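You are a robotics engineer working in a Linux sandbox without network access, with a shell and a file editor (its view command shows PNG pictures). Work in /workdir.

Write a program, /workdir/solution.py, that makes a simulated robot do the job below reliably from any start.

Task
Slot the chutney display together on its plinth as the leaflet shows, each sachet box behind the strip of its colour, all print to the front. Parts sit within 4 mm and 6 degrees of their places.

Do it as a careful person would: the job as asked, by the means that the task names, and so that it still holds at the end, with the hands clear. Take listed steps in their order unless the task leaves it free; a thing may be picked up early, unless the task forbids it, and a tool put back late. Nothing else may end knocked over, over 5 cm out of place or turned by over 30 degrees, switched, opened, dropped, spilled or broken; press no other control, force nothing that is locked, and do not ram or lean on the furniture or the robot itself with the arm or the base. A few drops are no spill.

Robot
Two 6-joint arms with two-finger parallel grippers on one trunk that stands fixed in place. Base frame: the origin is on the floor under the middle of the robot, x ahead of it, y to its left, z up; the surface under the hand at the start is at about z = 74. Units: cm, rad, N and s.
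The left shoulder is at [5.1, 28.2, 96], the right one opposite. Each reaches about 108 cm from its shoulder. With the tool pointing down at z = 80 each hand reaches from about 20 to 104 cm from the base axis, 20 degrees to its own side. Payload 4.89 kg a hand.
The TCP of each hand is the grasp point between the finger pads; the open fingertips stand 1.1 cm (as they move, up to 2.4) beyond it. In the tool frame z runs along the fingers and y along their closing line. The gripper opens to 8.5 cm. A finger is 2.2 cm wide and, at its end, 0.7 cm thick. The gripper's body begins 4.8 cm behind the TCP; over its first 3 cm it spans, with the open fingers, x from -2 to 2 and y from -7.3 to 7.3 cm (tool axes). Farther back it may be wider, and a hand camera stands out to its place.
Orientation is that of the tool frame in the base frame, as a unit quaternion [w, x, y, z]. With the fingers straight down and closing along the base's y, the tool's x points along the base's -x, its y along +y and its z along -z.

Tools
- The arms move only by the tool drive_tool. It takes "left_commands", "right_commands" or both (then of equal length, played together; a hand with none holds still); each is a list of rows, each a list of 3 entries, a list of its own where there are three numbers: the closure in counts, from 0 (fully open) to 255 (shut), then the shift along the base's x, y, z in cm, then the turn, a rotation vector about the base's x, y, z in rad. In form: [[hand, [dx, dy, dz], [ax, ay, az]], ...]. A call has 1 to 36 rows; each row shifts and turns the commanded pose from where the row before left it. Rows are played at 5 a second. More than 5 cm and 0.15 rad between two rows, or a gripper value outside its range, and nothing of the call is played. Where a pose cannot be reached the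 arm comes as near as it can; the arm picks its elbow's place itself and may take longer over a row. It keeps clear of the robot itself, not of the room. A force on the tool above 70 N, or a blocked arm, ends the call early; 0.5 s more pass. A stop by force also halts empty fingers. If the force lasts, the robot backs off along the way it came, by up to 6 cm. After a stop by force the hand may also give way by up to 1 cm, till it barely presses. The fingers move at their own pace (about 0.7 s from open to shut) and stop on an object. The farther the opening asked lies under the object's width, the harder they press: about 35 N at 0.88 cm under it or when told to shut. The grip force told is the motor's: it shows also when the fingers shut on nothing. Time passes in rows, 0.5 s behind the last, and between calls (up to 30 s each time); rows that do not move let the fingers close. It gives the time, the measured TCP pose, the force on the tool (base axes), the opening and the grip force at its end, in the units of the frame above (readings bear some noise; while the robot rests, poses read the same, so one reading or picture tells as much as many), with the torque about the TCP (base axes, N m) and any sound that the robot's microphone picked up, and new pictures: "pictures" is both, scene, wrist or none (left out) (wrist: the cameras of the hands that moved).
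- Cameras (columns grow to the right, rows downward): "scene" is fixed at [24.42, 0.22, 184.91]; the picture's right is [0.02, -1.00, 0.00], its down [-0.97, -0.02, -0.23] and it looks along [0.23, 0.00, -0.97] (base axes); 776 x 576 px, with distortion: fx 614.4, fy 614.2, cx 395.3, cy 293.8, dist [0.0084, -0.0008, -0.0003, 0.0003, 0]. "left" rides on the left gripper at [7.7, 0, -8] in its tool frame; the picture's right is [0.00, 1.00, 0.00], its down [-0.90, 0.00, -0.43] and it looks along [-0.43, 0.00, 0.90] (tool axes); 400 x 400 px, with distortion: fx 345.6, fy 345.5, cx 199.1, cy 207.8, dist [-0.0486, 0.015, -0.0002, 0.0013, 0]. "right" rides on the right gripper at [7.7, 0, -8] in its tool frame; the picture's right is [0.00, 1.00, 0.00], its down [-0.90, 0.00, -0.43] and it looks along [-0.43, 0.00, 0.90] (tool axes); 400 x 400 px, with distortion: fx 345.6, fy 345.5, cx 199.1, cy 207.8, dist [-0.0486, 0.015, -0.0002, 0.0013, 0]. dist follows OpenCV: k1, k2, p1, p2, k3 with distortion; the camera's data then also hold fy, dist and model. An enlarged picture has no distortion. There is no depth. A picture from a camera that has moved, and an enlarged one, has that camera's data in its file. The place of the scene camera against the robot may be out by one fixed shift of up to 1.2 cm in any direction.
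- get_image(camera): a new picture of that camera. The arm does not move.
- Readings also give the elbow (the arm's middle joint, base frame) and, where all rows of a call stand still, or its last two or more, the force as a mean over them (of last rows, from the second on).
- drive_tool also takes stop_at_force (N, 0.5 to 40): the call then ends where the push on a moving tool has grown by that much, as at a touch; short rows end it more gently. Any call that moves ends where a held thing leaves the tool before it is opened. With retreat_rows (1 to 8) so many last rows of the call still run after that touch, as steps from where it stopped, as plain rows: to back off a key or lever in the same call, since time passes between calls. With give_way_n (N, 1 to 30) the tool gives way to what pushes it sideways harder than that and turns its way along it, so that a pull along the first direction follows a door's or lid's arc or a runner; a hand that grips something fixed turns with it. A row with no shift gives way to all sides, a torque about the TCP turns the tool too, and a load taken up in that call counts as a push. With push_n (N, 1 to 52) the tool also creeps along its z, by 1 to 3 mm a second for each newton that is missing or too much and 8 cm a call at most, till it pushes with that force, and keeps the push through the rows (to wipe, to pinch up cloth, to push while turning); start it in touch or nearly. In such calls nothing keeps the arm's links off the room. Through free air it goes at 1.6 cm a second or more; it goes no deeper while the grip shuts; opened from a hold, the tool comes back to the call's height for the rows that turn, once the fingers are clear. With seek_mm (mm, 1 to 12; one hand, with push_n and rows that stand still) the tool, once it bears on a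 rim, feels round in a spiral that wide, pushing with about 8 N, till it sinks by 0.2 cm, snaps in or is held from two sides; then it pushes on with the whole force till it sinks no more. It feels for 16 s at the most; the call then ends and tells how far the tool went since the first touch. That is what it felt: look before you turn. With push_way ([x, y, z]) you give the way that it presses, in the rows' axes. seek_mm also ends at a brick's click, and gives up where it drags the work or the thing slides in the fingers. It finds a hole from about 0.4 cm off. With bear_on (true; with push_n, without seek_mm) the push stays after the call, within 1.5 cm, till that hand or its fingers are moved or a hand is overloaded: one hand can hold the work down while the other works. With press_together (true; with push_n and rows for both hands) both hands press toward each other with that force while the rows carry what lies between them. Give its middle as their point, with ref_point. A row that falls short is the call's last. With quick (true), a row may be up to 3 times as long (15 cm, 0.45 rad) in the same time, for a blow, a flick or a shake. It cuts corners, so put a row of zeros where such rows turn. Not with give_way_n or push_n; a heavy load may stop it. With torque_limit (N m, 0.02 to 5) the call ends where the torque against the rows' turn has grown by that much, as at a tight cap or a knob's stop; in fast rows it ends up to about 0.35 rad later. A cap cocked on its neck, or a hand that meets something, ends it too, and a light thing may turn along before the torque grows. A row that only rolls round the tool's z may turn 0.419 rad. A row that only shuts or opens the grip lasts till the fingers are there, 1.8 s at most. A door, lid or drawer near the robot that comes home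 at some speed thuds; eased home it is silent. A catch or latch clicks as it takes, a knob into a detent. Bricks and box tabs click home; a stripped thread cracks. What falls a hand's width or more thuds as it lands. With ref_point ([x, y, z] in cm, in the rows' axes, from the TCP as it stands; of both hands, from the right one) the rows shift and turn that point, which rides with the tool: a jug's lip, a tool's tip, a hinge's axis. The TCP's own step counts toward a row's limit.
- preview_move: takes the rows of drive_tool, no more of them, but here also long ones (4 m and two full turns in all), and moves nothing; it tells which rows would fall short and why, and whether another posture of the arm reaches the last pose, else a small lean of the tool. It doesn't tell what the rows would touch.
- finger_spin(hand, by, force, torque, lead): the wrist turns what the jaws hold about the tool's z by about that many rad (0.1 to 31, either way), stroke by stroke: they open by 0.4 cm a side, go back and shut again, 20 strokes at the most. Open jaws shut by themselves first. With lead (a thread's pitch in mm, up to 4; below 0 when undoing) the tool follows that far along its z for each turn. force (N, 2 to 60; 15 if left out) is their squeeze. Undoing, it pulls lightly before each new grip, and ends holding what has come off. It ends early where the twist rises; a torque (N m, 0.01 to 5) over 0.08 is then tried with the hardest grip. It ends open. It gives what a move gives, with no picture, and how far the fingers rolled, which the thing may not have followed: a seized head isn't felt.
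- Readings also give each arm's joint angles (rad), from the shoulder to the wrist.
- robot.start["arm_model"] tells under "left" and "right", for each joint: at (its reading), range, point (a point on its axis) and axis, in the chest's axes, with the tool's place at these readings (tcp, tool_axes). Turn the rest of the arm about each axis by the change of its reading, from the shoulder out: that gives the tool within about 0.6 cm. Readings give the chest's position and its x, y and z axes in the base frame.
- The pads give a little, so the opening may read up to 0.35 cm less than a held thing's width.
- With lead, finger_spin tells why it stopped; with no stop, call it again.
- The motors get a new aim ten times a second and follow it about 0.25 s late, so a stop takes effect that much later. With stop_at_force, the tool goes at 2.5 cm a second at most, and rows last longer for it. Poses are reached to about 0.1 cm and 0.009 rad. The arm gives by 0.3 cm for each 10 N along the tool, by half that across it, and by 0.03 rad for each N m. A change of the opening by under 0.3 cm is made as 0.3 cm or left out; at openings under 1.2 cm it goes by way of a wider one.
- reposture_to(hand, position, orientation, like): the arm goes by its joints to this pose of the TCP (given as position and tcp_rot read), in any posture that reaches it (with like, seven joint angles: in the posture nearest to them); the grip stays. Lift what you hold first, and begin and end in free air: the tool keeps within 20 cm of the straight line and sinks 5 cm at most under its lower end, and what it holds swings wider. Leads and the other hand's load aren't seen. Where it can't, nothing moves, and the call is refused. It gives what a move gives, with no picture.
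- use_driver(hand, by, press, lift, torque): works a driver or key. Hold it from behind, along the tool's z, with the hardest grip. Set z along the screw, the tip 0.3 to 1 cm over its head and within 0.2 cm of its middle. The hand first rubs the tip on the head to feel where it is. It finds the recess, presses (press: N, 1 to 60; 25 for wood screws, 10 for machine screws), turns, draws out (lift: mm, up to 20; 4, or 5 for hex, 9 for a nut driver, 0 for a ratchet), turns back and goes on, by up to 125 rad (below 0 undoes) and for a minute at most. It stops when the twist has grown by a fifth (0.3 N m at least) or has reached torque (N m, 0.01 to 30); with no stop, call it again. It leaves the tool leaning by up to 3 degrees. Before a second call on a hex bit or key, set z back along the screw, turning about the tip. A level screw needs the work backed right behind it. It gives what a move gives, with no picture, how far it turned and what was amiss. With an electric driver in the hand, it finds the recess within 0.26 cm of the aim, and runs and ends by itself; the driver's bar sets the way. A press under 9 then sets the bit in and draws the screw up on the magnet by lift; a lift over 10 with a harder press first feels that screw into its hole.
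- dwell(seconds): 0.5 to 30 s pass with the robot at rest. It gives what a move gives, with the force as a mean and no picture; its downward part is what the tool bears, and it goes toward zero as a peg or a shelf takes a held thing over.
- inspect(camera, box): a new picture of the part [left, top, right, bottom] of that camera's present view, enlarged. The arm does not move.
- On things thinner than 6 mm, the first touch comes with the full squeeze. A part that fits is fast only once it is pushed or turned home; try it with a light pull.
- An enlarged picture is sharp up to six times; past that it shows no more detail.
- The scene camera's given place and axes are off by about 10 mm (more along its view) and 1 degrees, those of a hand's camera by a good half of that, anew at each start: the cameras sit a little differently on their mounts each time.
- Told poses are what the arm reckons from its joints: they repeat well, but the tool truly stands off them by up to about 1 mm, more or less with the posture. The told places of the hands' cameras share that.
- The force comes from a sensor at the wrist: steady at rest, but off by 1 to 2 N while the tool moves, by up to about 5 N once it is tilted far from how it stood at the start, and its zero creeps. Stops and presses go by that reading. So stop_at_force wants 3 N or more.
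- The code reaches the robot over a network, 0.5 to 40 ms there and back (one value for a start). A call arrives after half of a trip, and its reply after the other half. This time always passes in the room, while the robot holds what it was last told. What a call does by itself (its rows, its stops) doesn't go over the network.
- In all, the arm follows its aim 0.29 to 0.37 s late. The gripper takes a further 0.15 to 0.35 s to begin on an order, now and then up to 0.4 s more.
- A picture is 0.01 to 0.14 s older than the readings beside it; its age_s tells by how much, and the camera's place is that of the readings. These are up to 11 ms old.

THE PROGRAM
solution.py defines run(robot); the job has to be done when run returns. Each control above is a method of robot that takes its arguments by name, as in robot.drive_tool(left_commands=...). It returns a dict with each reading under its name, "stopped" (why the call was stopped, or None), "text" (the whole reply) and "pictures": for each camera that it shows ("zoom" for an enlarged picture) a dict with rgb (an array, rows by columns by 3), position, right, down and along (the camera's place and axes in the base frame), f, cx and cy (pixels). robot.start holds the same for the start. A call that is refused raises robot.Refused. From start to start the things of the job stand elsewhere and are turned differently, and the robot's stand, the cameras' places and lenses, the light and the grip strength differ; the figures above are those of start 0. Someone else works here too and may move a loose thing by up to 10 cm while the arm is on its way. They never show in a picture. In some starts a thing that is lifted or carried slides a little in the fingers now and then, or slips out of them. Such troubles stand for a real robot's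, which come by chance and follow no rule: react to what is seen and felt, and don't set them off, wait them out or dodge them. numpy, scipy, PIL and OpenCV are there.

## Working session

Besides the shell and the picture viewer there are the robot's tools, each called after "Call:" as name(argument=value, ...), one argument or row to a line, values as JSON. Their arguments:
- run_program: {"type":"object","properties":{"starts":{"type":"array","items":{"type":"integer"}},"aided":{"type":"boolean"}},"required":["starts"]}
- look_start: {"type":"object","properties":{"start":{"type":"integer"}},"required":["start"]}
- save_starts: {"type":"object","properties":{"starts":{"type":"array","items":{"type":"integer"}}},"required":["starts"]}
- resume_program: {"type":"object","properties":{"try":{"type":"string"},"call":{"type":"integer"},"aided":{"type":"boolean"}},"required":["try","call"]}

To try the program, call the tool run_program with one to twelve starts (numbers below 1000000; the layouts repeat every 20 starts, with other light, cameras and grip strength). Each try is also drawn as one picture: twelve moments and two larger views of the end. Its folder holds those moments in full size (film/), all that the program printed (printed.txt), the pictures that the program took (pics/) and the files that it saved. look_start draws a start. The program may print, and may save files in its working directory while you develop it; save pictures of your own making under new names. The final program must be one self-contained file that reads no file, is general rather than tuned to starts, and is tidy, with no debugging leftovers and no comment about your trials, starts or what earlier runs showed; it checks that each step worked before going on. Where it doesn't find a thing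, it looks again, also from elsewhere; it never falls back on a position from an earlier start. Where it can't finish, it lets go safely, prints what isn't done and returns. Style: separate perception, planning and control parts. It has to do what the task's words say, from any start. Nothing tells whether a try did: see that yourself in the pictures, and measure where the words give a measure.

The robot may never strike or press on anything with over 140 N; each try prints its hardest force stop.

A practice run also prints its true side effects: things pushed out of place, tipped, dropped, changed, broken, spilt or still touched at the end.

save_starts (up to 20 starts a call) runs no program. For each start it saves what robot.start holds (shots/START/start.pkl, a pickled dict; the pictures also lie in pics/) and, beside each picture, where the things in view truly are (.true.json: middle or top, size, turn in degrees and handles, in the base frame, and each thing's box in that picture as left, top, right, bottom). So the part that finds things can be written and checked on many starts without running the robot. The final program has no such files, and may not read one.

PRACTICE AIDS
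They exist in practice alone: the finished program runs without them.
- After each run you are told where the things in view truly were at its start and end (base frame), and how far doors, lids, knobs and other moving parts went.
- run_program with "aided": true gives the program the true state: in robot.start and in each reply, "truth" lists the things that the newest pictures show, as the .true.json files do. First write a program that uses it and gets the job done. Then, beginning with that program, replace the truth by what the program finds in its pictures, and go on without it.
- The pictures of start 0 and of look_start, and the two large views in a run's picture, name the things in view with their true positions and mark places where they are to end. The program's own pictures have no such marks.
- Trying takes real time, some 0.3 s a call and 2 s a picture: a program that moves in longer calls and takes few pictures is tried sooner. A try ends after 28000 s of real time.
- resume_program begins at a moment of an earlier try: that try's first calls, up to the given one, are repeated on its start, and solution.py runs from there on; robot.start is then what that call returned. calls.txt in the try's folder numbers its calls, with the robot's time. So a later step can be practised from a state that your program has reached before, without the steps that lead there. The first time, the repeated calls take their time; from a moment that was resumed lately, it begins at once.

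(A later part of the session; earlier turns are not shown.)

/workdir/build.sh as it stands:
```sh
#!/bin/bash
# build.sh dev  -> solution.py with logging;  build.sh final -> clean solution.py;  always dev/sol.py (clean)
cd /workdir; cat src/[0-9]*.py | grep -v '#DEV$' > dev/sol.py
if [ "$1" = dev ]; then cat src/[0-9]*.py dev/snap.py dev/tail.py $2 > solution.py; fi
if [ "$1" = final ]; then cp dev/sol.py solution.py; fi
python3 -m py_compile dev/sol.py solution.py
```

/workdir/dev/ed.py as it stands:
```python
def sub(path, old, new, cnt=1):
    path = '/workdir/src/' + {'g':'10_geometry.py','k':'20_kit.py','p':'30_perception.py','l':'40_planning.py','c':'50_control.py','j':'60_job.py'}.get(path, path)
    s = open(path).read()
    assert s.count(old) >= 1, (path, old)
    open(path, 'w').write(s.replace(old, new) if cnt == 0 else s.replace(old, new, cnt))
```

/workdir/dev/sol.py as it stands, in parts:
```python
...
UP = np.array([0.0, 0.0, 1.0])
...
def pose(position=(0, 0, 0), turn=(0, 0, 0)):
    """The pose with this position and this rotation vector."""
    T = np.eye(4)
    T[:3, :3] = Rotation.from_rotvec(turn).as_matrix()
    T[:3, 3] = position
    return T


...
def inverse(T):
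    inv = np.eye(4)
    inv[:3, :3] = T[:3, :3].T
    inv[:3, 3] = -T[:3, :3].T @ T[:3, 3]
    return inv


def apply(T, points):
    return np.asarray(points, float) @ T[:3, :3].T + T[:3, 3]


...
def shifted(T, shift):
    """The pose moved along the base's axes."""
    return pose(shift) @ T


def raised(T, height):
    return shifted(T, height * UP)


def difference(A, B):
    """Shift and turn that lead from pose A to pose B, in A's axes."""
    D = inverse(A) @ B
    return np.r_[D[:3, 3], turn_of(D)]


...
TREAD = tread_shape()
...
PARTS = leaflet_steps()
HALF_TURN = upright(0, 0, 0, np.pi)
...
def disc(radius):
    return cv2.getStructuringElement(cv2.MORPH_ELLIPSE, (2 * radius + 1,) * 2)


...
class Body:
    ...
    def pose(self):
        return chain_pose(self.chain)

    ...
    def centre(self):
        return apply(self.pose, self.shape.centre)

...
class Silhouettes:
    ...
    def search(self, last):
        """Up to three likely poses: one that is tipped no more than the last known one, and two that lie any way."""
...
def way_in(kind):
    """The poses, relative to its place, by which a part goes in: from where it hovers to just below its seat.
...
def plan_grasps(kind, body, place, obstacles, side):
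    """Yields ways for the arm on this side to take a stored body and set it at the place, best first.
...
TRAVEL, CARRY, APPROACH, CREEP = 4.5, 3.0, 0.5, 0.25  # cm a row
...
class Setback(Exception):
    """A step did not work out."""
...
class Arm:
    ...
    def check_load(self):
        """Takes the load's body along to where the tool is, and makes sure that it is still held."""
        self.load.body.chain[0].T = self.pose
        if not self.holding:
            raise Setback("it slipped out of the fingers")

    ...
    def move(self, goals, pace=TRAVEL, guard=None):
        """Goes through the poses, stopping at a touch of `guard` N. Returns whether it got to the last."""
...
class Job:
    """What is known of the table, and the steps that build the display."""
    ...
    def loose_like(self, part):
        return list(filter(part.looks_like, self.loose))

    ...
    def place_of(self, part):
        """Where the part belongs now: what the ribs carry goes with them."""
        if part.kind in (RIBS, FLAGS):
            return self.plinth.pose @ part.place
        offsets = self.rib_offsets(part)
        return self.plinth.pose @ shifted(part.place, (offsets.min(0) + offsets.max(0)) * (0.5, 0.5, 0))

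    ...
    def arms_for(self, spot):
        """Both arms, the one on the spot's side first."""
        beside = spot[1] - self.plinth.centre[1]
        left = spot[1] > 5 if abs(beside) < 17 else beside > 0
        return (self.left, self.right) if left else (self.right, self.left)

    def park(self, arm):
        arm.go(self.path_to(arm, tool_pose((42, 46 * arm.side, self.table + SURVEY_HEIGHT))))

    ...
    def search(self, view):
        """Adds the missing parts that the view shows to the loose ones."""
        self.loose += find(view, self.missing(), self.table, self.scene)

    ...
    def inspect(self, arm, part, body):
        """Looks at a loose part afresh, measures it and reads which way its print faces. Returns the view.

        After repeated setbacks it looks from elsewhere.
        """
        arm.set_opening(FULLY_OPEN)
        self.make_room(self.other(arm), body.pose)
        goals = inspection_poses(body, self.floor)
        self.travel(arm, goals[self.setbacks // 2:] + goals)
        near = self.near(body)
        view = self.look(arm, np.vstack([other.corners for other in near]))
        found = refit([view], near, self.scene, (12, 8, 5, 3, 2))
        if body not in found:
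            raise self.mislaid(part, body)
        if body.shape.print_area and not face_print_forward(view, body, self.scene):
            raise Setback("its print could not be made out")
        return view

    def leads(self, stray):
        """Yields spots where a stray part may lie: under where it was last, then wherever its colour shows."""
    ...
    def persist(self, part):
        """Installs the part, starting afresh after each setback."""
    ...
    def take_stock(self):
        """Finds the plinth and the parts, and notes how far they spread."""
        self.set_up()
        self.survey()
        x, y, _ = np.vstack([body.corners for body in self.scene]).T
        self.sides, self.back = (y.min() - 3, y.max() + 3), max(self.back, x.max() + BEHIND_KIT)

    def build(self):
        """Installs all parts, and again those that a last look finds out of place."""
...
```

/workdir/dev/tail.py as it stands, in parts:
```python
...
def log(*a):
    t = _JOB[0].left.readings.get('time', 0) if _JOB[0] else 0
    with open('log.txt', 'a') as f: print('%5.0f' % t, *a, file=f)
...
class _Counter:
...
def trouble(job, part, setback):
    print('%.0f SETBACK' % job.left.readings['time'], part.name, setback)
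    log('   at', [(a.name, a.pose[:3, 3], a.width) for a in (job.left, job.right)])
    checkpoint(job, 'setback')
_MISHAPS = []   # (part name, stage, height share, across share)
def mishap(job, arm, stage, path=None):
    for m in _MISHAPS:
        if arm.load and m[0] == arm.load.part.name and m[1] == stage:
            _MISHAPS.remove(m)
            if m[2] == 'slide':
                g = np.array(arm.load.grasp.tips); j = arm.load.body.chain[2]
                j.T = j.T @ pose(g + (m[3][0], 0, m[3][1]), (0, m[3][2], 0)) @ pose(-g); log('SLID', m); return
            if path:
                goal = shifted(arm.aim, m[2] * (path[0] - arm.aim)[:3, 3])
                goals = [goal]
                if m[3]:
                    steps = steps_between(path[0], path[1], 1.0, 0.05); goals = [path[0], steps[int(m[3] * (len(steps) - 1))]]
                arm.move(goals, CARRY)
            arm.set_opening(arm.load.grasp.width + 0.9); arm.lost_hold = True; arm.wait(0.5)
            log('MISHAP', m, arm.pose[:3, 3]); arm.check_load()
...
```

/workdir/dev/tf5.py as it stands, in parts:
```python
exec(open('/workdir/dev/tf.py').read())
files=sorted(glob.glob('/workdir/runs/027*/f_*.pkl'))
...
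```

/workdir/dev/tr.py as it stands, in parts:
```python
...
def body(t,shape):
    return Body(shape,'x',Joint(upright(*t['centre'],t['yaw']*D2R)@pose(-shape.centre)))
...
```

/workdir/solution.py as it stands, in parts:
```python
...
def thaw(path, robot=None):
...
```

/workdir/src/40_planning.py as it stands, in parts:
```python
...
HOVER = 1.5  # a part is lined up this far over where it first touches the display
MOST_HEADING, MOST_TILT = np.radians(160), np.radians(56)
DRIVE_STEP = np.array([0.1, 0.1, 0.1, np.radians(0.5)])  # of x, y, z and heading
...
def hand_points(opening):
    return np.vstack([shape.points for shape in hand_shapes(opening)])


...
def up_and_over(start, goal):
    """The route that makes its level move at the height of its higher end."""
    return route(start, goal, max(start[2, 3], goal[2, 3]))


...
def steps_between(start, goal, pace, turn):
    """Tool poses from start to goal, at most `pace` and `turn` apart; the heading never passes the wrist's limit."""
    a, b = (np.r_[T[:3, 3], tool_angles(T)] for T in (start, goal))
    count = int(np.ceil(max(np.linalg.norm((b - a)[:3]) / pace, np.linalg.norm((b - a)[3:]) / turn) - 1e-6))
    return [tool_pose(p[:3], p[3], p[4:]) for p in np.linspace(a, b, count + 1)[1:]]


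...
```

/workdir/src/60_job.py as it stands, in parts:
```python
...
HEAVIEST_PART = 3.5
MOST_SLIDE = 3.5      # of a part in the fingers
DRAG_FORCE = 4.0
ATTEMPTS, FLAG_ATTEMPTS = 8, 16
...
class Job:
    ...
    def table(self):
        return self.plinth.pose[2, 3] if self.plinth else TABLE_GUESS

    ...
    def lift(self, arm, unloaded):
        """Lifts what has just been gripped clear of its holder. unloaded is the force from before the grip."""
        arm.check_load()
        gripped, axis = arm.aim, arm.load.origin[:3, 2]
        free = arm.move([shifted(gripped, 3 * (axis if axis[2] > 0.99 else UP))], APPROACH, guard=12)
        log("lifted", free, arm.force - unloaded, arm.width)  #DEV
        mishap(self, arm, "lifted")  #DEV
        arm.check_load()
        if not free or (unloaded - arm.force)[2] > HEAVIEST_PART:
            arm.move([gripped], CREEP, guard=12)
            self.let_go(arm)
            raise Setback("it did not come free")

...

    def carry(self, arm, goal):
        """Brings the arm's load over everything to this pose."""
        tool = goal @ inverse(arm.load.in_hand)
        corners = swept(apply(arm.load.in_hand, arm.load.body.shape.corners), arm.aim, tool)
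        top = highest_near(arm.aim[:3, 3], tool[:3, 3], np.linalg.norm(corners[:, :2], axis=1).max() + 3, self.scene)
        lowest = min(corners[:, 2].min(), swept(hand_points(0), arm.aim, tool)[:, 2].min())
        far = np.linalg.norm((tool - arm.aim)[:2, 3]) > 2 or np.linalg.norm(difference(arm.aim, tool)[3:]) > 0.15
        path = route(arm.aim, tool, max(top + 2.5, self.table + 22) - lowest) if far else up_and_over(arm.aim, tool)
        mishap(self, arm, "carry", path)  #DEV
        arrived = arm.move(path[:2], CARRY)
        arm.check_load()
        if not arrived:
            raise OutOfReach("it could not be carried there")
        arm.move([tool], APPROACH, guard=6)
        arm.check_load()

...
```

View /tmp/two.png

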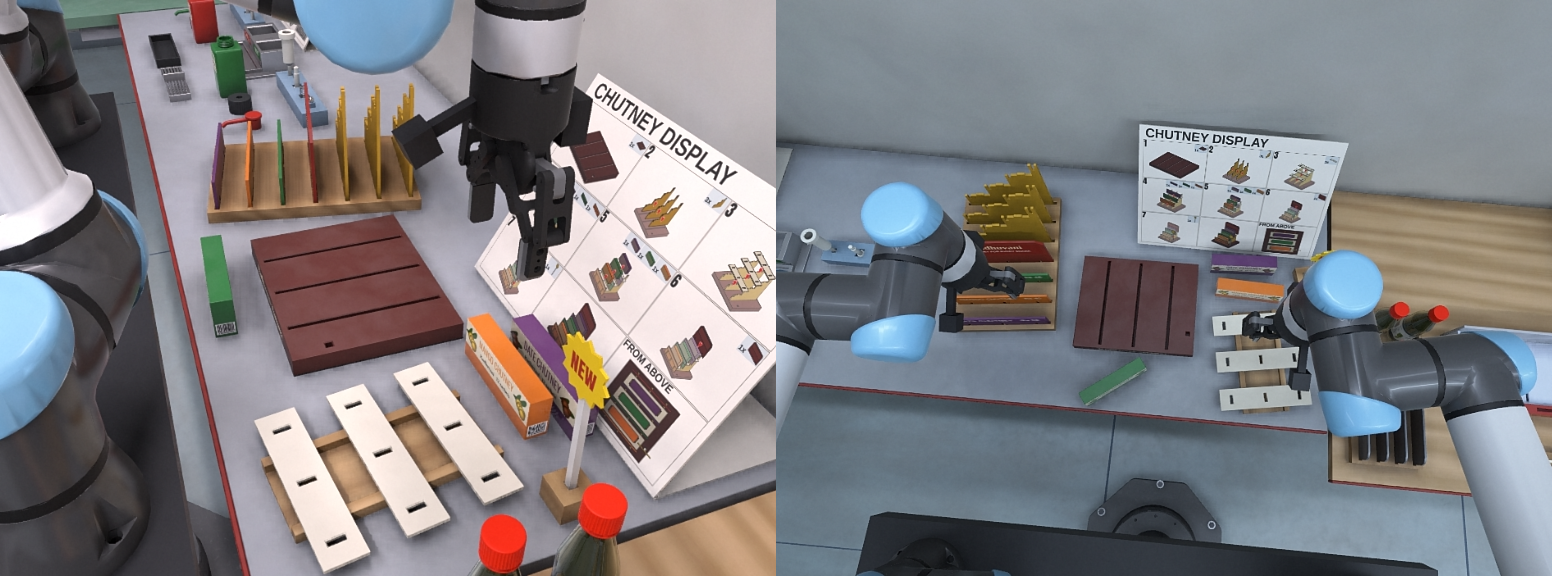

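```bash
cd /workdir; python3 - <<'X'
import glob,re,numpy as np
n=0; out=[]; slips=[]
for d in sorted(glob.glob('runs/0[234]*')):
    try: L=open(d+'/log.txt').read().split('\n')
    except: continue
    if int(d[5:8]) in range(43,48): continue
    tg=None
    for i,l in enumerate(L):
        if ' gripped ' in l: tg=int(l.split()[0]); n+=1
        if 'left the tool' in l: slips.append((d[5:],int(l.split()[0])-(tg or 0),re.search(r'row \d+',l).group(0),re.findall(r'\[[^\]]*\]',l)[0]))
        if ' line up ' in l and tg:
            s=[x for x in L[max(0,i-4):i] if ' slip [' in x]
            if s:
                v=np.array(re.search(r'slip \[([^\]]*)\]',s[-1]).group(1).replace('|',' ').split(),float)
                if np.abs(v[[0,2]]).max()>0.6 or abs(v[4])>3: out.append((d[5:],l.split('line up')[1].split('[')[0],v[[0,2,4]]))
            tg=None
print(n)
for o in out: print(*o)
for s in slips: print(*s)
X
```

```text
647
020_start5  left rib  [ 0.25  0.64 -2.08]
021_start5  left rib  [ 0.07  2.03 -0.02]
021_start5  middle rib  [ 0.26  0.66 -3.53]
022_start1  right rib  [ 0.02  2.9  -0.2 ]
022_start2  top tread  [ 0.28  0.43 -6.85]
022_start7  lowest tread  [  0.39   0.07 -10.88]
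022_start7  middle tread  [ 0.31  0.18 -6.74]
022_start8  lowest tread  [ 0.11 -0.03 -3.63]
025_start11  top tread  [ 0.22  0.53 -7.41]
025_start13  middle tread  [ 0.16  0.12 -3.43]
029_start16  header  [ 0.03 -0.33 -3.15]
031_start3  header  [ 0.08  0.67 -0.19]
036_start2  orange box  [0.61 0.4  0.84]
021_start5 4 row 6 [42.32, 23.61, 98.3]
022_start1 374 row 6 [64.6, -4.84, 93.04]
022_start7 5 row 8 [65.5, 38.85, 110.42]
022_start8 3 row 4 [73.91, 26.97, 100.45]
025_start10 5 row 10 [50.46, 25.93, 102.95]
025_start11 3 row 5 [72.66, 39.62, 91.59]
025_start13 2 row 8 [37.99, -4.77, 83.14]
031_start2 5 row 9 [49.87, -36.03, 98.37]
031_start2 4 row 8 [65.94, -29.39, 102.98]
031_start3 2 row 8 [61.11, -25.55, 83.17]
031_start3 5 row 11 [64.81, -15.05, 102.21]
038_start26 4 row 7 [27.95, -39.21, 97.22]
038_start26 7 row 26 [31.99, -22.03, 98.75]
039_start26 4 row 7 [27.85, -39.19, 97.18]
039_start26 8 row 27 [32.26, -21.39, 98.77]
042_start31 5 row 10 [64.33, -9.99, 99.06]
042_start31 1 row 1 [62.61, -16.38, 77.99]
042_start46 5 row 14 [41.29, -11.26, 102.13]
```

```bash
cd /workdir; cat dev/exp_slips.py; python3 - <<'X'
import sys; sys.path.insert(0,'/workdir/dev')
from ed import sub
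open('src/40_planning.py','a').write('''

class Relief:
    """How high a carried part has to stay over each square centimetre of the table.

    Within the hull of the given ground, only the bodies stand higher than a box. Beyond it, things are taken to
    rise steeply.
    """

    ORIGIN, SIZE = np.array([0, -100]), np.array([150, 200])
    LEAST, UNKNOWN = 7.5, 22.0

    def __init__(self, table, ground, bodies):
        beyond = np.ones(self.SIZE, np.uint8)
        cv2.fillConvexPoly(beyond, cv2.convexHull(np.column_stack(self._cells(ground)[::-1])), 0)
        rise = np.minimum(self.LEAST + 1.5 * cv2.distanceTransform(beyond, cv2.DIST_L2, 3), self.UNKNOWN)
        points = np.vstack([apply(body.pose, body.shape.points) for body in bodies])
        tops = np.zeros(self.SIZE)
        np.maximum.at(tops, self._cells(points), points[:, 2])
        self.heights = np.maximum(table + rise, cv2.dilate(tops, disc(3)) + MOST_SLIDE)

    def _cells(self, points):
        return tuple(np.clip(points[:, :2] - self.ORIGIN, 0, self.SIZE - 1).astype(np.int32).T)

    def route(self, start, goal, points):
        """The lowest way from one tool pose to over the other that rises only once. The points ride with the tool."""
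        poses = [start] + steps_between(start, goal, 2.5, 0.11)
        clouds = [apply(T, points) - T[2, 3] * UP for T in poses]
        needed = np.array([(self.heights[self._cells(cloud)] - cloud[:, 2]).max() for cloud in clouds])
        needed = np.r_[start[2, 3], needed, goal[2, 3]]
        needed = np.max([needed[:-2], needed[1:-1], needed[2:]], axis=0)
        levels = np.minimum(np.maximum.accumulate(needed), np.maximum.accumulate(needed[::-1])[::-1])
        return [raised(T, level - T[2, 3]) for T, level in zip(poses, levels)]
''')
sub('j',"MOST_SLIDE = 3.5      # of a part in the fingers\n","")
sub('l',"MOST_HEADING, MOST_TILT","MOST_SLIDE = 3.5  # of a part in the fingers\nMOST_HEADING, MOST_TILT")
s=open('src/60_job.py').read()
a=s.index('    def carry('); b=s.index('        arm.check_load()\n        if not arrived')
s=s[:a]+'''    def carry(self, arm, goal):
        """Brings the arm's load to this pose, no higher than it takes to clear everything on the way."""
        load = arm.load
        tool, shape = goal @ inverse(load.in_hand), load.body.shape
        ground = np.vstack([self.plinth.corners, load.body.corners, apply(goal, shape.corners)])
        points = np.vstack([apply(load.in_hand, shape.points), hand_points(load.grasp.width)])
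        far = np.linalg.norm((tool - arm.aim)[:2, 3]) > 2 or np.linalg.norm(difference(arm.aim, tool)[3:]) > 0.15
        path = up_and_over(arm.aim, tool)[:2]
        if far:
            path = Relief(self.table, ground, self.scene).route(arm.aim, tool, points)
        log("carry", load.part.name, np.round([apply(T, points)[:, 2].min() - self.table for T in path]).astype(int))  #DEV
        mishap(self, arm, "carry", path)  #DEV
        arrived = arm.move(path, CARRY)
'''+s[b:]
open('src/60_job.py','w').write(s)
t=open('dev/tail.py').read()
a=t.index('                goal = shifted(arm.aim, m[2]'); b=t.index('                arm.move(goals, CARRY)')
t=t[:a]+'''                steps = [T for A, B in zip([arm.aim] + path, path) for T in steps_between(A, B, 3.0, 0.12)]
                goals = steps[:max(1, min(m[2], len(steps)))]
'''+t[b:]
open('dev/tail.py','w').write(t)
X
grep -n "highest_near\|swept" src/*.py | cut -c1-140
```

```text
def experiment(robot):
    job = Job(_Counter(robot))
    try:
        job.take_stock()
        rng = np.random.default_rng(int(abs(job.plinth.pose[0, 3]) * 1000))
        groups = [PARTS[:3], PARTS[3:6], PARTS[6:9], PARTS[9:12], PARTS[12:13], PARTS[13:]]
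        for g in rng.choice(6, 3, replace=False, p=np.array([3, 2, 3, 2, 2, 1.5]) / 13.5):
            part = groups[g][rng.integers(len(groups[g]))]
            u = rng.random()
            _MISHAPS.append((part.name, 'lifted', 0, 0) if u < 0.15 else (part.name, 'carry', round(rng.uniform(0.1, 1), 2), 0) if u < 0.9 else (part.name, 'carry', 1, round(rng.uniform(0.05, 0.5), 2)))
        print(_MISHAPS)
        job.build(); print('built')
    except Setback as s: print('Stopped', s)
    for arm in (job.left, job.right): job.park(arm)
src/40_planning.py:136:def highest_near(start, end, radius, obstacles):
src/40_planning.py:172:def swept(points, start, goal):
src/60_job.py:122:        top = highest_near(arm.aim[:3, 3], goal[:3, 3], 12, self.scene)
src/60_job.py:123:        lowest = swept(hand_points(0), arm.aim, goal)[:, 2].min()
```

```bash
cd /workdir; cat dev/tf.py; cat > dev/tlow.py <<'X'
exec(open('/workdir/dev/tf.py').read())
import sys,re,time
for run in sys.argv[1:]:
    print('==',run)
    for l in open(f'/workdir/runs/{run}/log.txt'):
        m=re.search(r'checkpoint (\d+) (.*)',l)
        if not m or m.group(2)=='setback': continue
        job=thaw('/workdir/runs/%s/c%04d.pkl'%(run,int(m.group(1))))
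        part=[p for p in PARTS if p.name==m.group(2)][0]
        if not job.loose_like(part): continue
        body=min(job.loose_like(part),key=lambda b:b.centre[0]); job.loose.remove(body)
        place=job.place_of(part); arm=job.arms_for(body.centre)[0]
        g=next(plan_grasps(part.kind,body,place,job.scene,arm.side),None)
        if g is None: print(part.name,'-'); continue
        start=raised(body.pose@g.grip,3); goal=place@way_in(part.kind)[0]; tool=goal@g.grip; shape=body.shape
        ground=np.vstack([job.plinth.corners,body.corners,apply(goal,shape.corners)])
        pts=np.vstack([apply(inverse(g.grip),shape.points),hand_points(g.width)])
        t=time.time(); path=Relief(job.table,ground,job.scene).route(start,tool,pts); t=time.time()-t
        print('%-14s'%part.name,*[int(round(apply(T,pts)[:,2].min()-job.table)) for T in path],'| %.0f'%(goal[2,3]-job.table))
X
python3 dev/tlow.py 042_start30 042_start34
```

```text
import sys; sys.path.insert(0,'/workdir/dev')
src=''.join(open(f).read() for f in sorted(__import__('glob').glob('/workdir/src/[0-9]*.py')))
exec(src); exec(open('/workdir/dev/snap.py').read())
import glob, time
np.set_printoptions(precision=2,suppress=True,linewidth=170)
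V='-v' in sys.argv
def log(*a):
    if V: print(*a)
def dump(*a): pass
def pose6(T):
    d = difference(np.eye(4), T); return '[%5.2f %5.2f %5.2f | %5.2f %5.2f %5.2f]' % (*d[:3], *np.degrees(d[3:]))
def overlay(view,bodies,scene):
    im=np.clip(view.image*min(2.0,120/view.image.mean()),0,255).astype(np.uint8)[:,:,::-1].copy()
    for b in bodies:
        m=Matches(view,b,scene+[b],2)
        if m.count:
            for p,o in zip(view.project(apply(b.pose,m.local)),m.found&(abs(m.misfit())<1.2)):
                cv2.circle(im,tuple(np.round(p*4).astype(int).tolist()),4,(255,255,0) if o else (255,0,255),-1,cv2.LINE_AA,2)
    return im
KEY={'left rib': 'rib', 'lowest tread': 'tread', 'orange box': 'mango', 'green box': 'mint','header':'header','flag':'star flag','orange strip':'orange front','purple strip':'purple front','green strip':'green front'}
== 042_start30
left rib       17 17 17 17 17 17 17 17 17 17 17 10 8 8 | 4
middle rib     8 9 9 17 17 23 23 23 23 22 22 22 19 10 | 4
right rib      9 9 9 9 9 23 23 23 23 23 23 22 22 22 22 14 | 4
lowest tread   10 11 11 13 13 15 16 16 16 16 16 16 16 16 16 16 16 16 18 18 18 15 15 15 15 15 15 15 | 8
middle tread   9 10 10 11 13 13 13 14 14 14 14 14 14 14 19 19 19 23 23 23 19 19 19 19 19 19 19 19 | 13
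top tread      8 10 10 11 11 11 11 12 12 12 12 12 13 16 23 23 23 23 23 23 23 23 23 23 23 23 23 23 | 18
orange strip   8 8 10 10 10 10 10 10 10 10 10 10 10 | 8
green strip -
purple strip   9 10 10 12 12 12 13 13 13 13 13 17 17 17 17 19 19 19 19 19 19 23 23 23 23 23 19 19 19 19 19 19 | 17
orange box     24 24 23 23 23 23 23 23 23 21 21 21 21 21 17 17 | 11
green box      10 16 16 16 16 17 17 17 17 17 17 17 17 19 21 21 21 21 21 21 21 21 21 21 21 21 21 | 15
purple box     8 9 9 9 10 10 10 12 12 19 21 21 21 21 23 23 23 23 23 23 23 23 23 23 23 23 23 23 | 20
header         9 9 21 21 25 25 25 25 25 25 25 25 25 25 25 25 | 21
flag           9 9 9 9 9 9 9 9 9 9 9 9 9 17 17 17 | 4
== 042_start34
left rib       17 17 17 17 17 17 17 17 17 17 17 16 10 8 8 | 4
middle rib     8 8 8 17 23 23 23 23 23 23 23 22 22 19 8 | 4
right rib      8 9 9 9 23 23 23 23 23 23 23 22 22 22 14 | 4
lowest tread   8 8 8 9 10 10 10 10 11 14 14 14 14 | 9
middle tread   8 10 10 14 14 14 15 18 19 19 19 19 19 19 | 13
top tread      8 9 9 9 10 10 10 10 10 10 11 14 15 15 19 22 22 22 22 22 22 23 23 23 23 23 23 23 23 23 23 | 17
orange strip   8 10 10 10 10 10 10 10 10 10 10 10 10 | 8
green strip -
purple strip   8 9 9 12 12 12 14 17 17 17 17 19 19 19 19 19 | 17
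orange box     21 21 21 21 21 21 21 21 21 19 17 17 17 | 11
green box      9 9 12 12 16 16 16 16 17 17 17 17 17 17 17 19 21 21 21 21 21 21 21 21 21 21 21 21 21 21 | 15
purple box     9 9 19 23 23 23 23 23 23 23 23 23 23 23 | 20
header         8 8 21 25 25 25 25 25 25 25 25 25 25 25 25 | 21
flag           8 8 8 8 8 8 8 8 8 8 7 17 17 17 | 4
```

```bash
cd /workdir; grep -H "SETBACK.*no longer\|calibrated.*False" runs/0[1-4]*/log.txt | cut -c6-130 | sed 's/log.txt://; s/  */ /g' | head -30
```

```text
011_start0/ 281 SETBACK lowest tread it was no longer where it had been seen
011_start0/ 294 SETBACK lowest tread it was no longer where it had been seen
011_start0/ 307 SETBACK lowest tread it was no longer where it had been seen
011_start0/ 321 SETBACK lowest tread it was no longer where it had been seen
013_start0/ 358 SETBACK top tread it was no longer where it had been seen
013_start0/ 370 SETBACK top tread it was no longer where it had been seen
019_start0/ 718 SETBACK flag it was no longer where it had been seen
019_start0/ 731 SETBACK flag it was no longer where it had been seen
019_start0/ 743 SETBACK flag it was no longer where it had been seen
019_start0/ 755 SETBACK flag it was no longer where it had been seen
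019_start2/ 782 SETBACK flag it was no longer where it had been seen
019_start2/ 794 SETBACK flag it was no longer where it had been seen
019_start2/ 806 SETBACK flag it was no longer where it had been seen
019_start2/ 818 SETBACK flag it was no longer where it had been seen
020_start4/ 778 SETBACK flag it was no longer where it had been seen
020_start4/ 791 SETBACK flag it was no longer where it had been seen
020_start4/ 803 SETBACK flag it was no longer where it had been seen
020_start4/ 816 SETBACK flag it was no longer where it had been seen
022_start2/ 542 SETBACK green strip it was no longer where it had been seen
022_start2/ 593 SETBACK purple strip it was no longer where it had been seen
024_start6/ 422 SETBACK it was no longer where it had been seen
024_start6/ 459 SETBACK the plinth was no longer where it had been
025_start10/ 440 SETBACK orange strip it was no longer where it had been seen
025_start10/ 466 SETBACK orange strip it was no longer where it had been seen
025_start10/ 492 SETBACK orange strip it was no longer where it had been seen
025_start10/ 518 SETBACK orange strip it was no longer where it had been seen
025_start10/ 544 SETBACK orange strip it was no longer where it had been seen
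029_start16/ 681 SETBACK header it was no longer where it had been seen
029_start16/ 696 SETBACK header it was no longer where it had been seen
029_start16/ 712 SETBACK header it was no longer where it had been seen
```

```bash
cd /workdir; python3 - <<'X'
import sys; sys.path.insert(0,'/workdir/dev')
from ed import sub
sub('j','''            raise Setback("its print could not be made out")
''','''            raise Setback("its print could not be made out")
        if body.shape is TREAD and body.pose[:3, 0] @ self.plinth.pose[:3, 0] < 0:
            body.chain[0].T = body.pose @ HALF_TURN
''')
sub('j','''reads which way its print faces. Returns the view.

        After repeated setbacks it looks from elsewhere.''','''reads which way its print faces. Returns the view.

        A tread has no print and counts as facing like the plinth. After repeated setbacks it looks from elsewhere.''')
s=open('dev/exp_slips.py').read()
a=s.index("            u = rng.random()"); b=s.index("        print(_MISHAPS)")
s=s[:a]+'''            _MISHAPS.append((part.name, 'lifted', 0, 0) if rng.random() < 0.1 else (part.name, 'carry', int(rng.integers(2, 13)), 0))
'''+s[b:]
open('dev/exp_slips.py','w').write(s)
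X
./build.sh dev dev/exp_slips.py
```

```text
(no output)
```

Call:
run_program(
  starts=[4,9,12,14],
  aided=true,
)

```text
start 4: the program ran to its end; ended at 1086 s after 687 calls; force stops 0; side effects: none; picture: runs/048_start4/film.png
truly, at the start (base frame, cm): display plinth middle [57.8, 3.4, 75.2], turned -95.0 degrees; stepped rib middle [66.1, 38.3, 84.0], turned -74.0 degrees; stepped rib middle [70.9, 39.7, 84.0], turned -74.0 degrees; stepped rib middle [75.7, 41.0, 84.0], turned -74.0 degrees; display tread middle [42.3, -24.7, 75.6], turned -99.0 degrees; orange front strip middle [51.7, 34.2, 77.6], turned -74.0 degrees; mango sachet box middle [66.0, -21.9, 76.8], turned -89.0 degrees; display tread middle [50.5, -26.0, 75.6], turned -99.0 degrees; green front strip middle [56.5, 35.6, 77.6], turned -74.0 degrees; mint sachet box middle [40.1, 2.7, 76.8], turned -99.0 degrees; display tread middle [58.7, -27.4, 75.6], turned -99.0 degrees; purple front strip middle [46.9, 32.9, 77.6], turned -74.0 degrees; date sachet box middle [71.8, -20.1, 76.8], turned -89.0 degrees; red header board middle [61.3, 37.0, 81.1], turned -74.0 degrees; star flag middle [66.6, -35.4, 85.2], turned -100.0 degrees; tread rest middle [50.5, -26.0, 74.7], turned -99.0 degrees
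truly, at the end (base frame, cm): display plinth middle [57.7, 3.3, 75.2], turned -95.0 degrees; stepped rib middle [58.3, 10.8, 83.9], turned -5.0 degrees; stepped rib middle [57.7, 3.3, 83.9], turned -5.0 degrees; stepped rib middle [57.1, -4.1, 83.9], turned -5.0 degrees; display tread middle [51.4, 3.9, 80.6], turned -95.0 degrees; orange front strip middle [48.7, 4.1, 79.8], turned -95.0 degrees; mango sachet box middle [51.4, 3.9, 83.7], turned -95.0 degrees; display tread middle [57.4, 3.4, 85.1], turned -95.0 degrees; green front strip middle [54.7, 3.6, 84.3], turned -95.0 degrees; mint sachet box middle [57.4, 3.4, 88.2], turned -95.0 degrees; display tread middle [63.4, 2.9, 89.6], turned -95.0 degrees; purple front strip middle [60.7, 3.1, 88.8], turned -95.0 degrees; date sachet box middle [63.4, 3.0, 92.7], turned -95.0 degrees; red header board middle [66.6, 2.6, 95.9], turned -95.0 degrees; star flag middle [50.4, -7.9, 85.2], turned -95.0 degrees; coriander sauce bottle middle [51.2, -49.2, 84.2], turned -55.0 degrees
[('lowest tread', 'carry', 9, 0), ('header', 'carry', 12, 0), ('purple strip', 'carry', 11, 0)]
244 SETBACK lowest tread it slipped out of the fingers
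499 SETBACK green strip it slipped out of the fingers
653 SETBACK purple strip it slipped out of the fingers
built

start 9: the program ran to its end; ended at 1114 s after 682 calls; force stops 0; side effects: none; picture: runs/048_start9/film.png
truly, at the start (base frame, cm): display plinth middle [60.7, -5.9, 75.2], turned -83.0 degrees; stepped rib middle [63.7, 29.6, 84.0], turned -81.0 degrees; stepped rib middle [68.7, 30.3, 84.0], turned -81.0 degrees; stepped rib middle [73.6, 31.1, 84.0], turned -81.0 degrees; display tread middle [41.8, -35.1, 75.6], turned -82.0 degrees; orange front strip middle [48.9, 27.2, 77.6], turned -81.0 degrees; mango sachet box middle [67.1, -31.7, 76.8], turned -92.0 degrees; display tread middle [50.0, -33.9, 75.6], turned -82.0 degrees; green front strip middle [53.9, 28.0, 77.6], turned -81.0 degrees; mint sachet box middle [42.0, -2.9, 76.8], turned -99.0 degrees; display tread middle [58.3, -32.6, 75.6], turned -82.0 degrees; purple front strip middle [44.0, 26.4, 77.6], turned -81.0 degrees; date sachet box middle [72.1, -31.1, 76.8], turned -90.0 degrees; red header board middle [58.8, 28.8, 81.1], turned -81.0 degrees; star flag middle [69.3, -44.4, 85.2], turned -81.0 degrees; flag foot middle [69.8, -44.3, 75.5], turned -81.0 degrees
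truly, at the end (base frame, cm): display plinth middle [60.7, -5.9, 75.2], turned -83.0 degrees; stepped rib middle [59.8, 1.5, 83.9], turned 7.0 degrees; stepped rib middle [60.7, -5.9, 83.9], turned 7.0 degrees; stepped rib middle [61.7, -13.3, 83.9], turned 7.0 degrees; display tread middle [54.5, -6.7, 80.6], turned -83.0 degrees; orange front strip middle [51.8, -7.0, 79.8], turned -83.0 degrees; mango sachet box middle [54.4, -6.7, 83.7], turned -83.0 degrees; display tread middle [60.5, -5.9, 85.1], turned -83.0 degrees; green front strip middle [57.8, -6.3, 84.3], turned -83.0 degrees; mint sachet box middle [60.4, -5.9, 88.2], turned -83.0 degrees; display tread middle [66.4, -5.2, 89.6], turned -83.0 degrees; purple front strip middle [63.7, -5.5, 88.8], turned -83.0 degrees; date sachet box middle [66.4, -5.1, 92.7], turned -83.0 degrees; red header board middle [69.6, -4.7, 95.9], turned -83.0 degrees; star flag middle [55.9, -18.4, 85.2], turned -83.0 degrees; coriander sauce bottle middle [51.2, -59.2, 84.2], turned -55.0 degrees
[('green strip', 'carry', 4, 0), ('lowest tread', 'carry', 3, 0), ('middle rib', 'carry', 8, 0)]
155 SETBACK middle rib it slipped out of the fingers
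309 SETBACK lowest tread it slipped out of the fingers
377 SETBACK lowest tread it slipped out of the fingers
536 SETBACK top tread it was no longer where it had been seen
686 SETBACK green strip it slipped out of the fingers
built

start 12: the program ran to its end; ended at 1001 s after 638 calls; force stops 0; side effects: none; picture: runs/048_start12/film.png
truly, at the start (base frame, cm): display plinth middle [62.7, -1.4, 75.2], turned -95.0 degrees; stepped rib middle [77.0, 33.5, 84.0], turned -90.0 degrees; stepped rib middle [82.0, 33.4, 84.0], turned -90.0 degrees; stepped rib middle [87.0, 33.4, 84.0], turned -90.0 degrees; display tread middle [47.1, -32.3, 75.6], turned -92.0 degrees; orange front strip middle [62.0, 33.6, 77.6], turned -90.0 degrees; mango sachet box middle [72.0, -25.7, 76.8], turned -96.0 degrees; display tread middle [55.4, -32.5, 75.6], turned -92.0 degrees; green front strip middle [67.0, 33.5, 77.6], turned -90.0 degrees; mint sachet box middle [46.4, -3.8, 76.8], turned -92.0 degrees; display tread middle [63.7, -32.8, 75.6], turned -92.0 degrees; purple front strip middle [57.0, 33.6, 77.6], turned -90.0 degrees; date sachet box middle [77.5, -27.0, 76.8], turned -90.0 degrees; red header board middle [72.0, 33.5, 81.1], turned -90.0 degrees; star flag middle [72.6, -40.0, 85.2], turned -55.0 degrees; board stand middle [72.0, 33.5, 75.0], turned -90.0 degrees
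truly, at the end (base frame, cm): display plinth middle [62.7, -1.4, 75.2], turned -95.0 degrees; stepped rib middle [63.4, 6.1, 83.9], turned -5.0 degrees; stepped rib middle [62.7, -1.4, 83.9], turned -5.0 degrees; stepped rib middle [62.0, -8.9, 83.9], turned -5.0 degrees; display tread middle [56.5, -0.9, 80.6], turned -95.0 degrees; orange front strip middle [53.8, -0.6, 79.8], turned -95.0 degrees; mango sachet box middle [56.3, -0.8, 83.7], turned -95.0 degrees; display tread middle [62.4, -1.4, 85.1], turned -95.0 degrees; green front strip middle [59.7, -1.1, 84.3], turned -95.0 degrees; mint sachet box middle [62.3, -1.4, 88.2], turned -96.0 degrees; display tread middle [68.4, -1.9, 89.6], turned -95.0 degrees; purple front strip middle [65.7, -1.6, 88.8], turned -95.0 degrees; date sachet box middle [68.4, -1.9, 92.7], turned -95.0 degrees; red header board middle [71.6, -2.2, 95.9], turned -95.0 degrees; star flag middle [55.3, -12.8, 85.2], turned -95.0 degrees; coriander sauce bottle middle [56.2, -54.2, 84.2], turned -55.0 degrees
[('green strip', 'carry', 8, 0), ('header', 'carry', 3, 0), ('top tread', 'carry', 12, 0)]
338 SETBACK top tread it slipped out of the fingers
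485 SETBACK green strip it slipped out of the fingers
588 SETBACK green strip it slipped out of the fingers
built

start 14: the program ran to its end; ended at 992 s after 642 calls; force stops 0; side effects: none; picture: runs/048_start14/film.png
truly, at the start (base frame, cm): display plinth middle [65.5, 9.1, 75.2], turned -91.0 degrees; stepped rib middle [69.3, 37.5, 84.0], turned -88.0 degrees; stepped rib middle [74.3, 37.6, 84.0], turned -88.0 degrees; stepped rib middle [79.3, 37.8, 84.0], turned -88.0 degrees; display tread middle [45.9, -16.7, 75.6], turned -98.0 degrees; orange front strip middle [54.3, 37.0, 77.6], turned -88.0 degrees; mango sachet box middle [71.8, -14.0, 76.8], turned -88.0 degrees; display tread middle [54.1, -17.8, 75.6], turned -98.0 degrees; green front strip middle [59.3, 37.2, 77.6], turned -88.0 degrees; mint sachet box middle [47.3, 13.1, 76.8], turned -93.0 degrees; display tread middle [62.3, -18.9, 75.6], turned -98.0 degrees; purple front strip middle [49.3, 36.9, 77.6], turned -88.0 degrees; date sachet box middle [76.7, -17.7, 76.8], turned -90.0 degrees; red header board middle [64.3, 37.3, 81.1], turned -88.0 degrees; star flag middle [72.3, -30.4, 85.2], turned -68.0 degrees; board stand middle [64.3, 37.3, 75.0], turned -88.0 degrees
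truly, at the end (base frame, cm): display plinth middle [65.5, 9.1, 75.2], turned -91.0 degrees; stepped rib middle [65.6, 16.6, 83.9], turned -1.0 degrees; stepped rib middle [65.5, 9.1, 83.9], turned -1.0 degrees; stepped rib middle [65.4, 1.6, 83.9], turned -1.0 degrees; display tread middle [59.3, 9.1, 80.6], turned -91.0 degrees; orange front strip middle [56.5, 9.3, 79.8], turned -91.0 degrees; mango sachet box middle [59.3, 9.2, 83.7], turned -91.0 degrees; display tread middle [65.3, 9.1, 85.1], turned -91.0 degrees; green front strip middle [62.5, 9.2, 84.3], turned -91.0 degrees; mint sachet box middle [65.2, 9.0, 88.2], turned -91.0 degrees; display tread middle [71.2, 9.0, 89.6], turned -91.0 degrees; purple front strip middle [68.5, 9.0, 88.8], turned -91.0 degrees; date sachet box middle [71.2, 8.9, 92.7], turned -91.0 degrees; red header board middle [74.5, 8.9, 95.9], turned -91.0 degrees; star flag middle [59.0, -2.7, 85.2], turned -91.0 degrees; coriander sauce bottle middle [56.2, -44.2, 84.2], turned -55.0 degrees
[('purple strip', 'carry', 12, 0), ('purple box', 'carry', 10, 0), ('right rib', 'carry', 3, 0)]
189 SETBACK right rib it slipped out of the fingers
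584 SETBACK purple strip it slipped out of the fingers
779 SETBACK purple box it slipped out of the fingers
built
```

```bash
cd /workdir; cat > dev/exp_slips.py <<'X'
def experiment(robot):
    job = Job(_Counter(robot))
    try:
        job.take_stock()
        rng = np.random.default_rng(int(abs(job.plinth.pose[0, 3]) * 1000))
        for group in (PARTS[:3], PARTS[6:9], PARTS[9:12], PARTS[12:13], PARTS[13:]):
            part = group[rng.integers(len(group))]
            _LATER.append((part.name, 'lifted', 0, 0) if rng.random() < 0.1 else (part.name, 'carry', int(rng.integers(3, 13)), 0))
        log(_LATER)
        for part in PARTS:
            _MISHAPS[:] = [m for m in _LATER if m[0] == part.name]
            job.persist(part)
        job.build(); print('built')
    except Setback as s: print('Stopped', s)
    for arm in (job.left, job.right): job.park(arm)
_LATER = []
X
python3 - <<'X'
t=open('/workdir/dev/tail.py').read()
t=t.replace("print('%.0f SETBACK' % job.left.readings['time'], part.name, setback)","if 'slipped' not in str(setback): print('%.0f' % job.left.readings['time'], part.name, setback)")
open('/workdir/dev/tail.py','w').write(t)
X
./build.sh dev dev/exp_slips.py
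```

```text
(no output)
```

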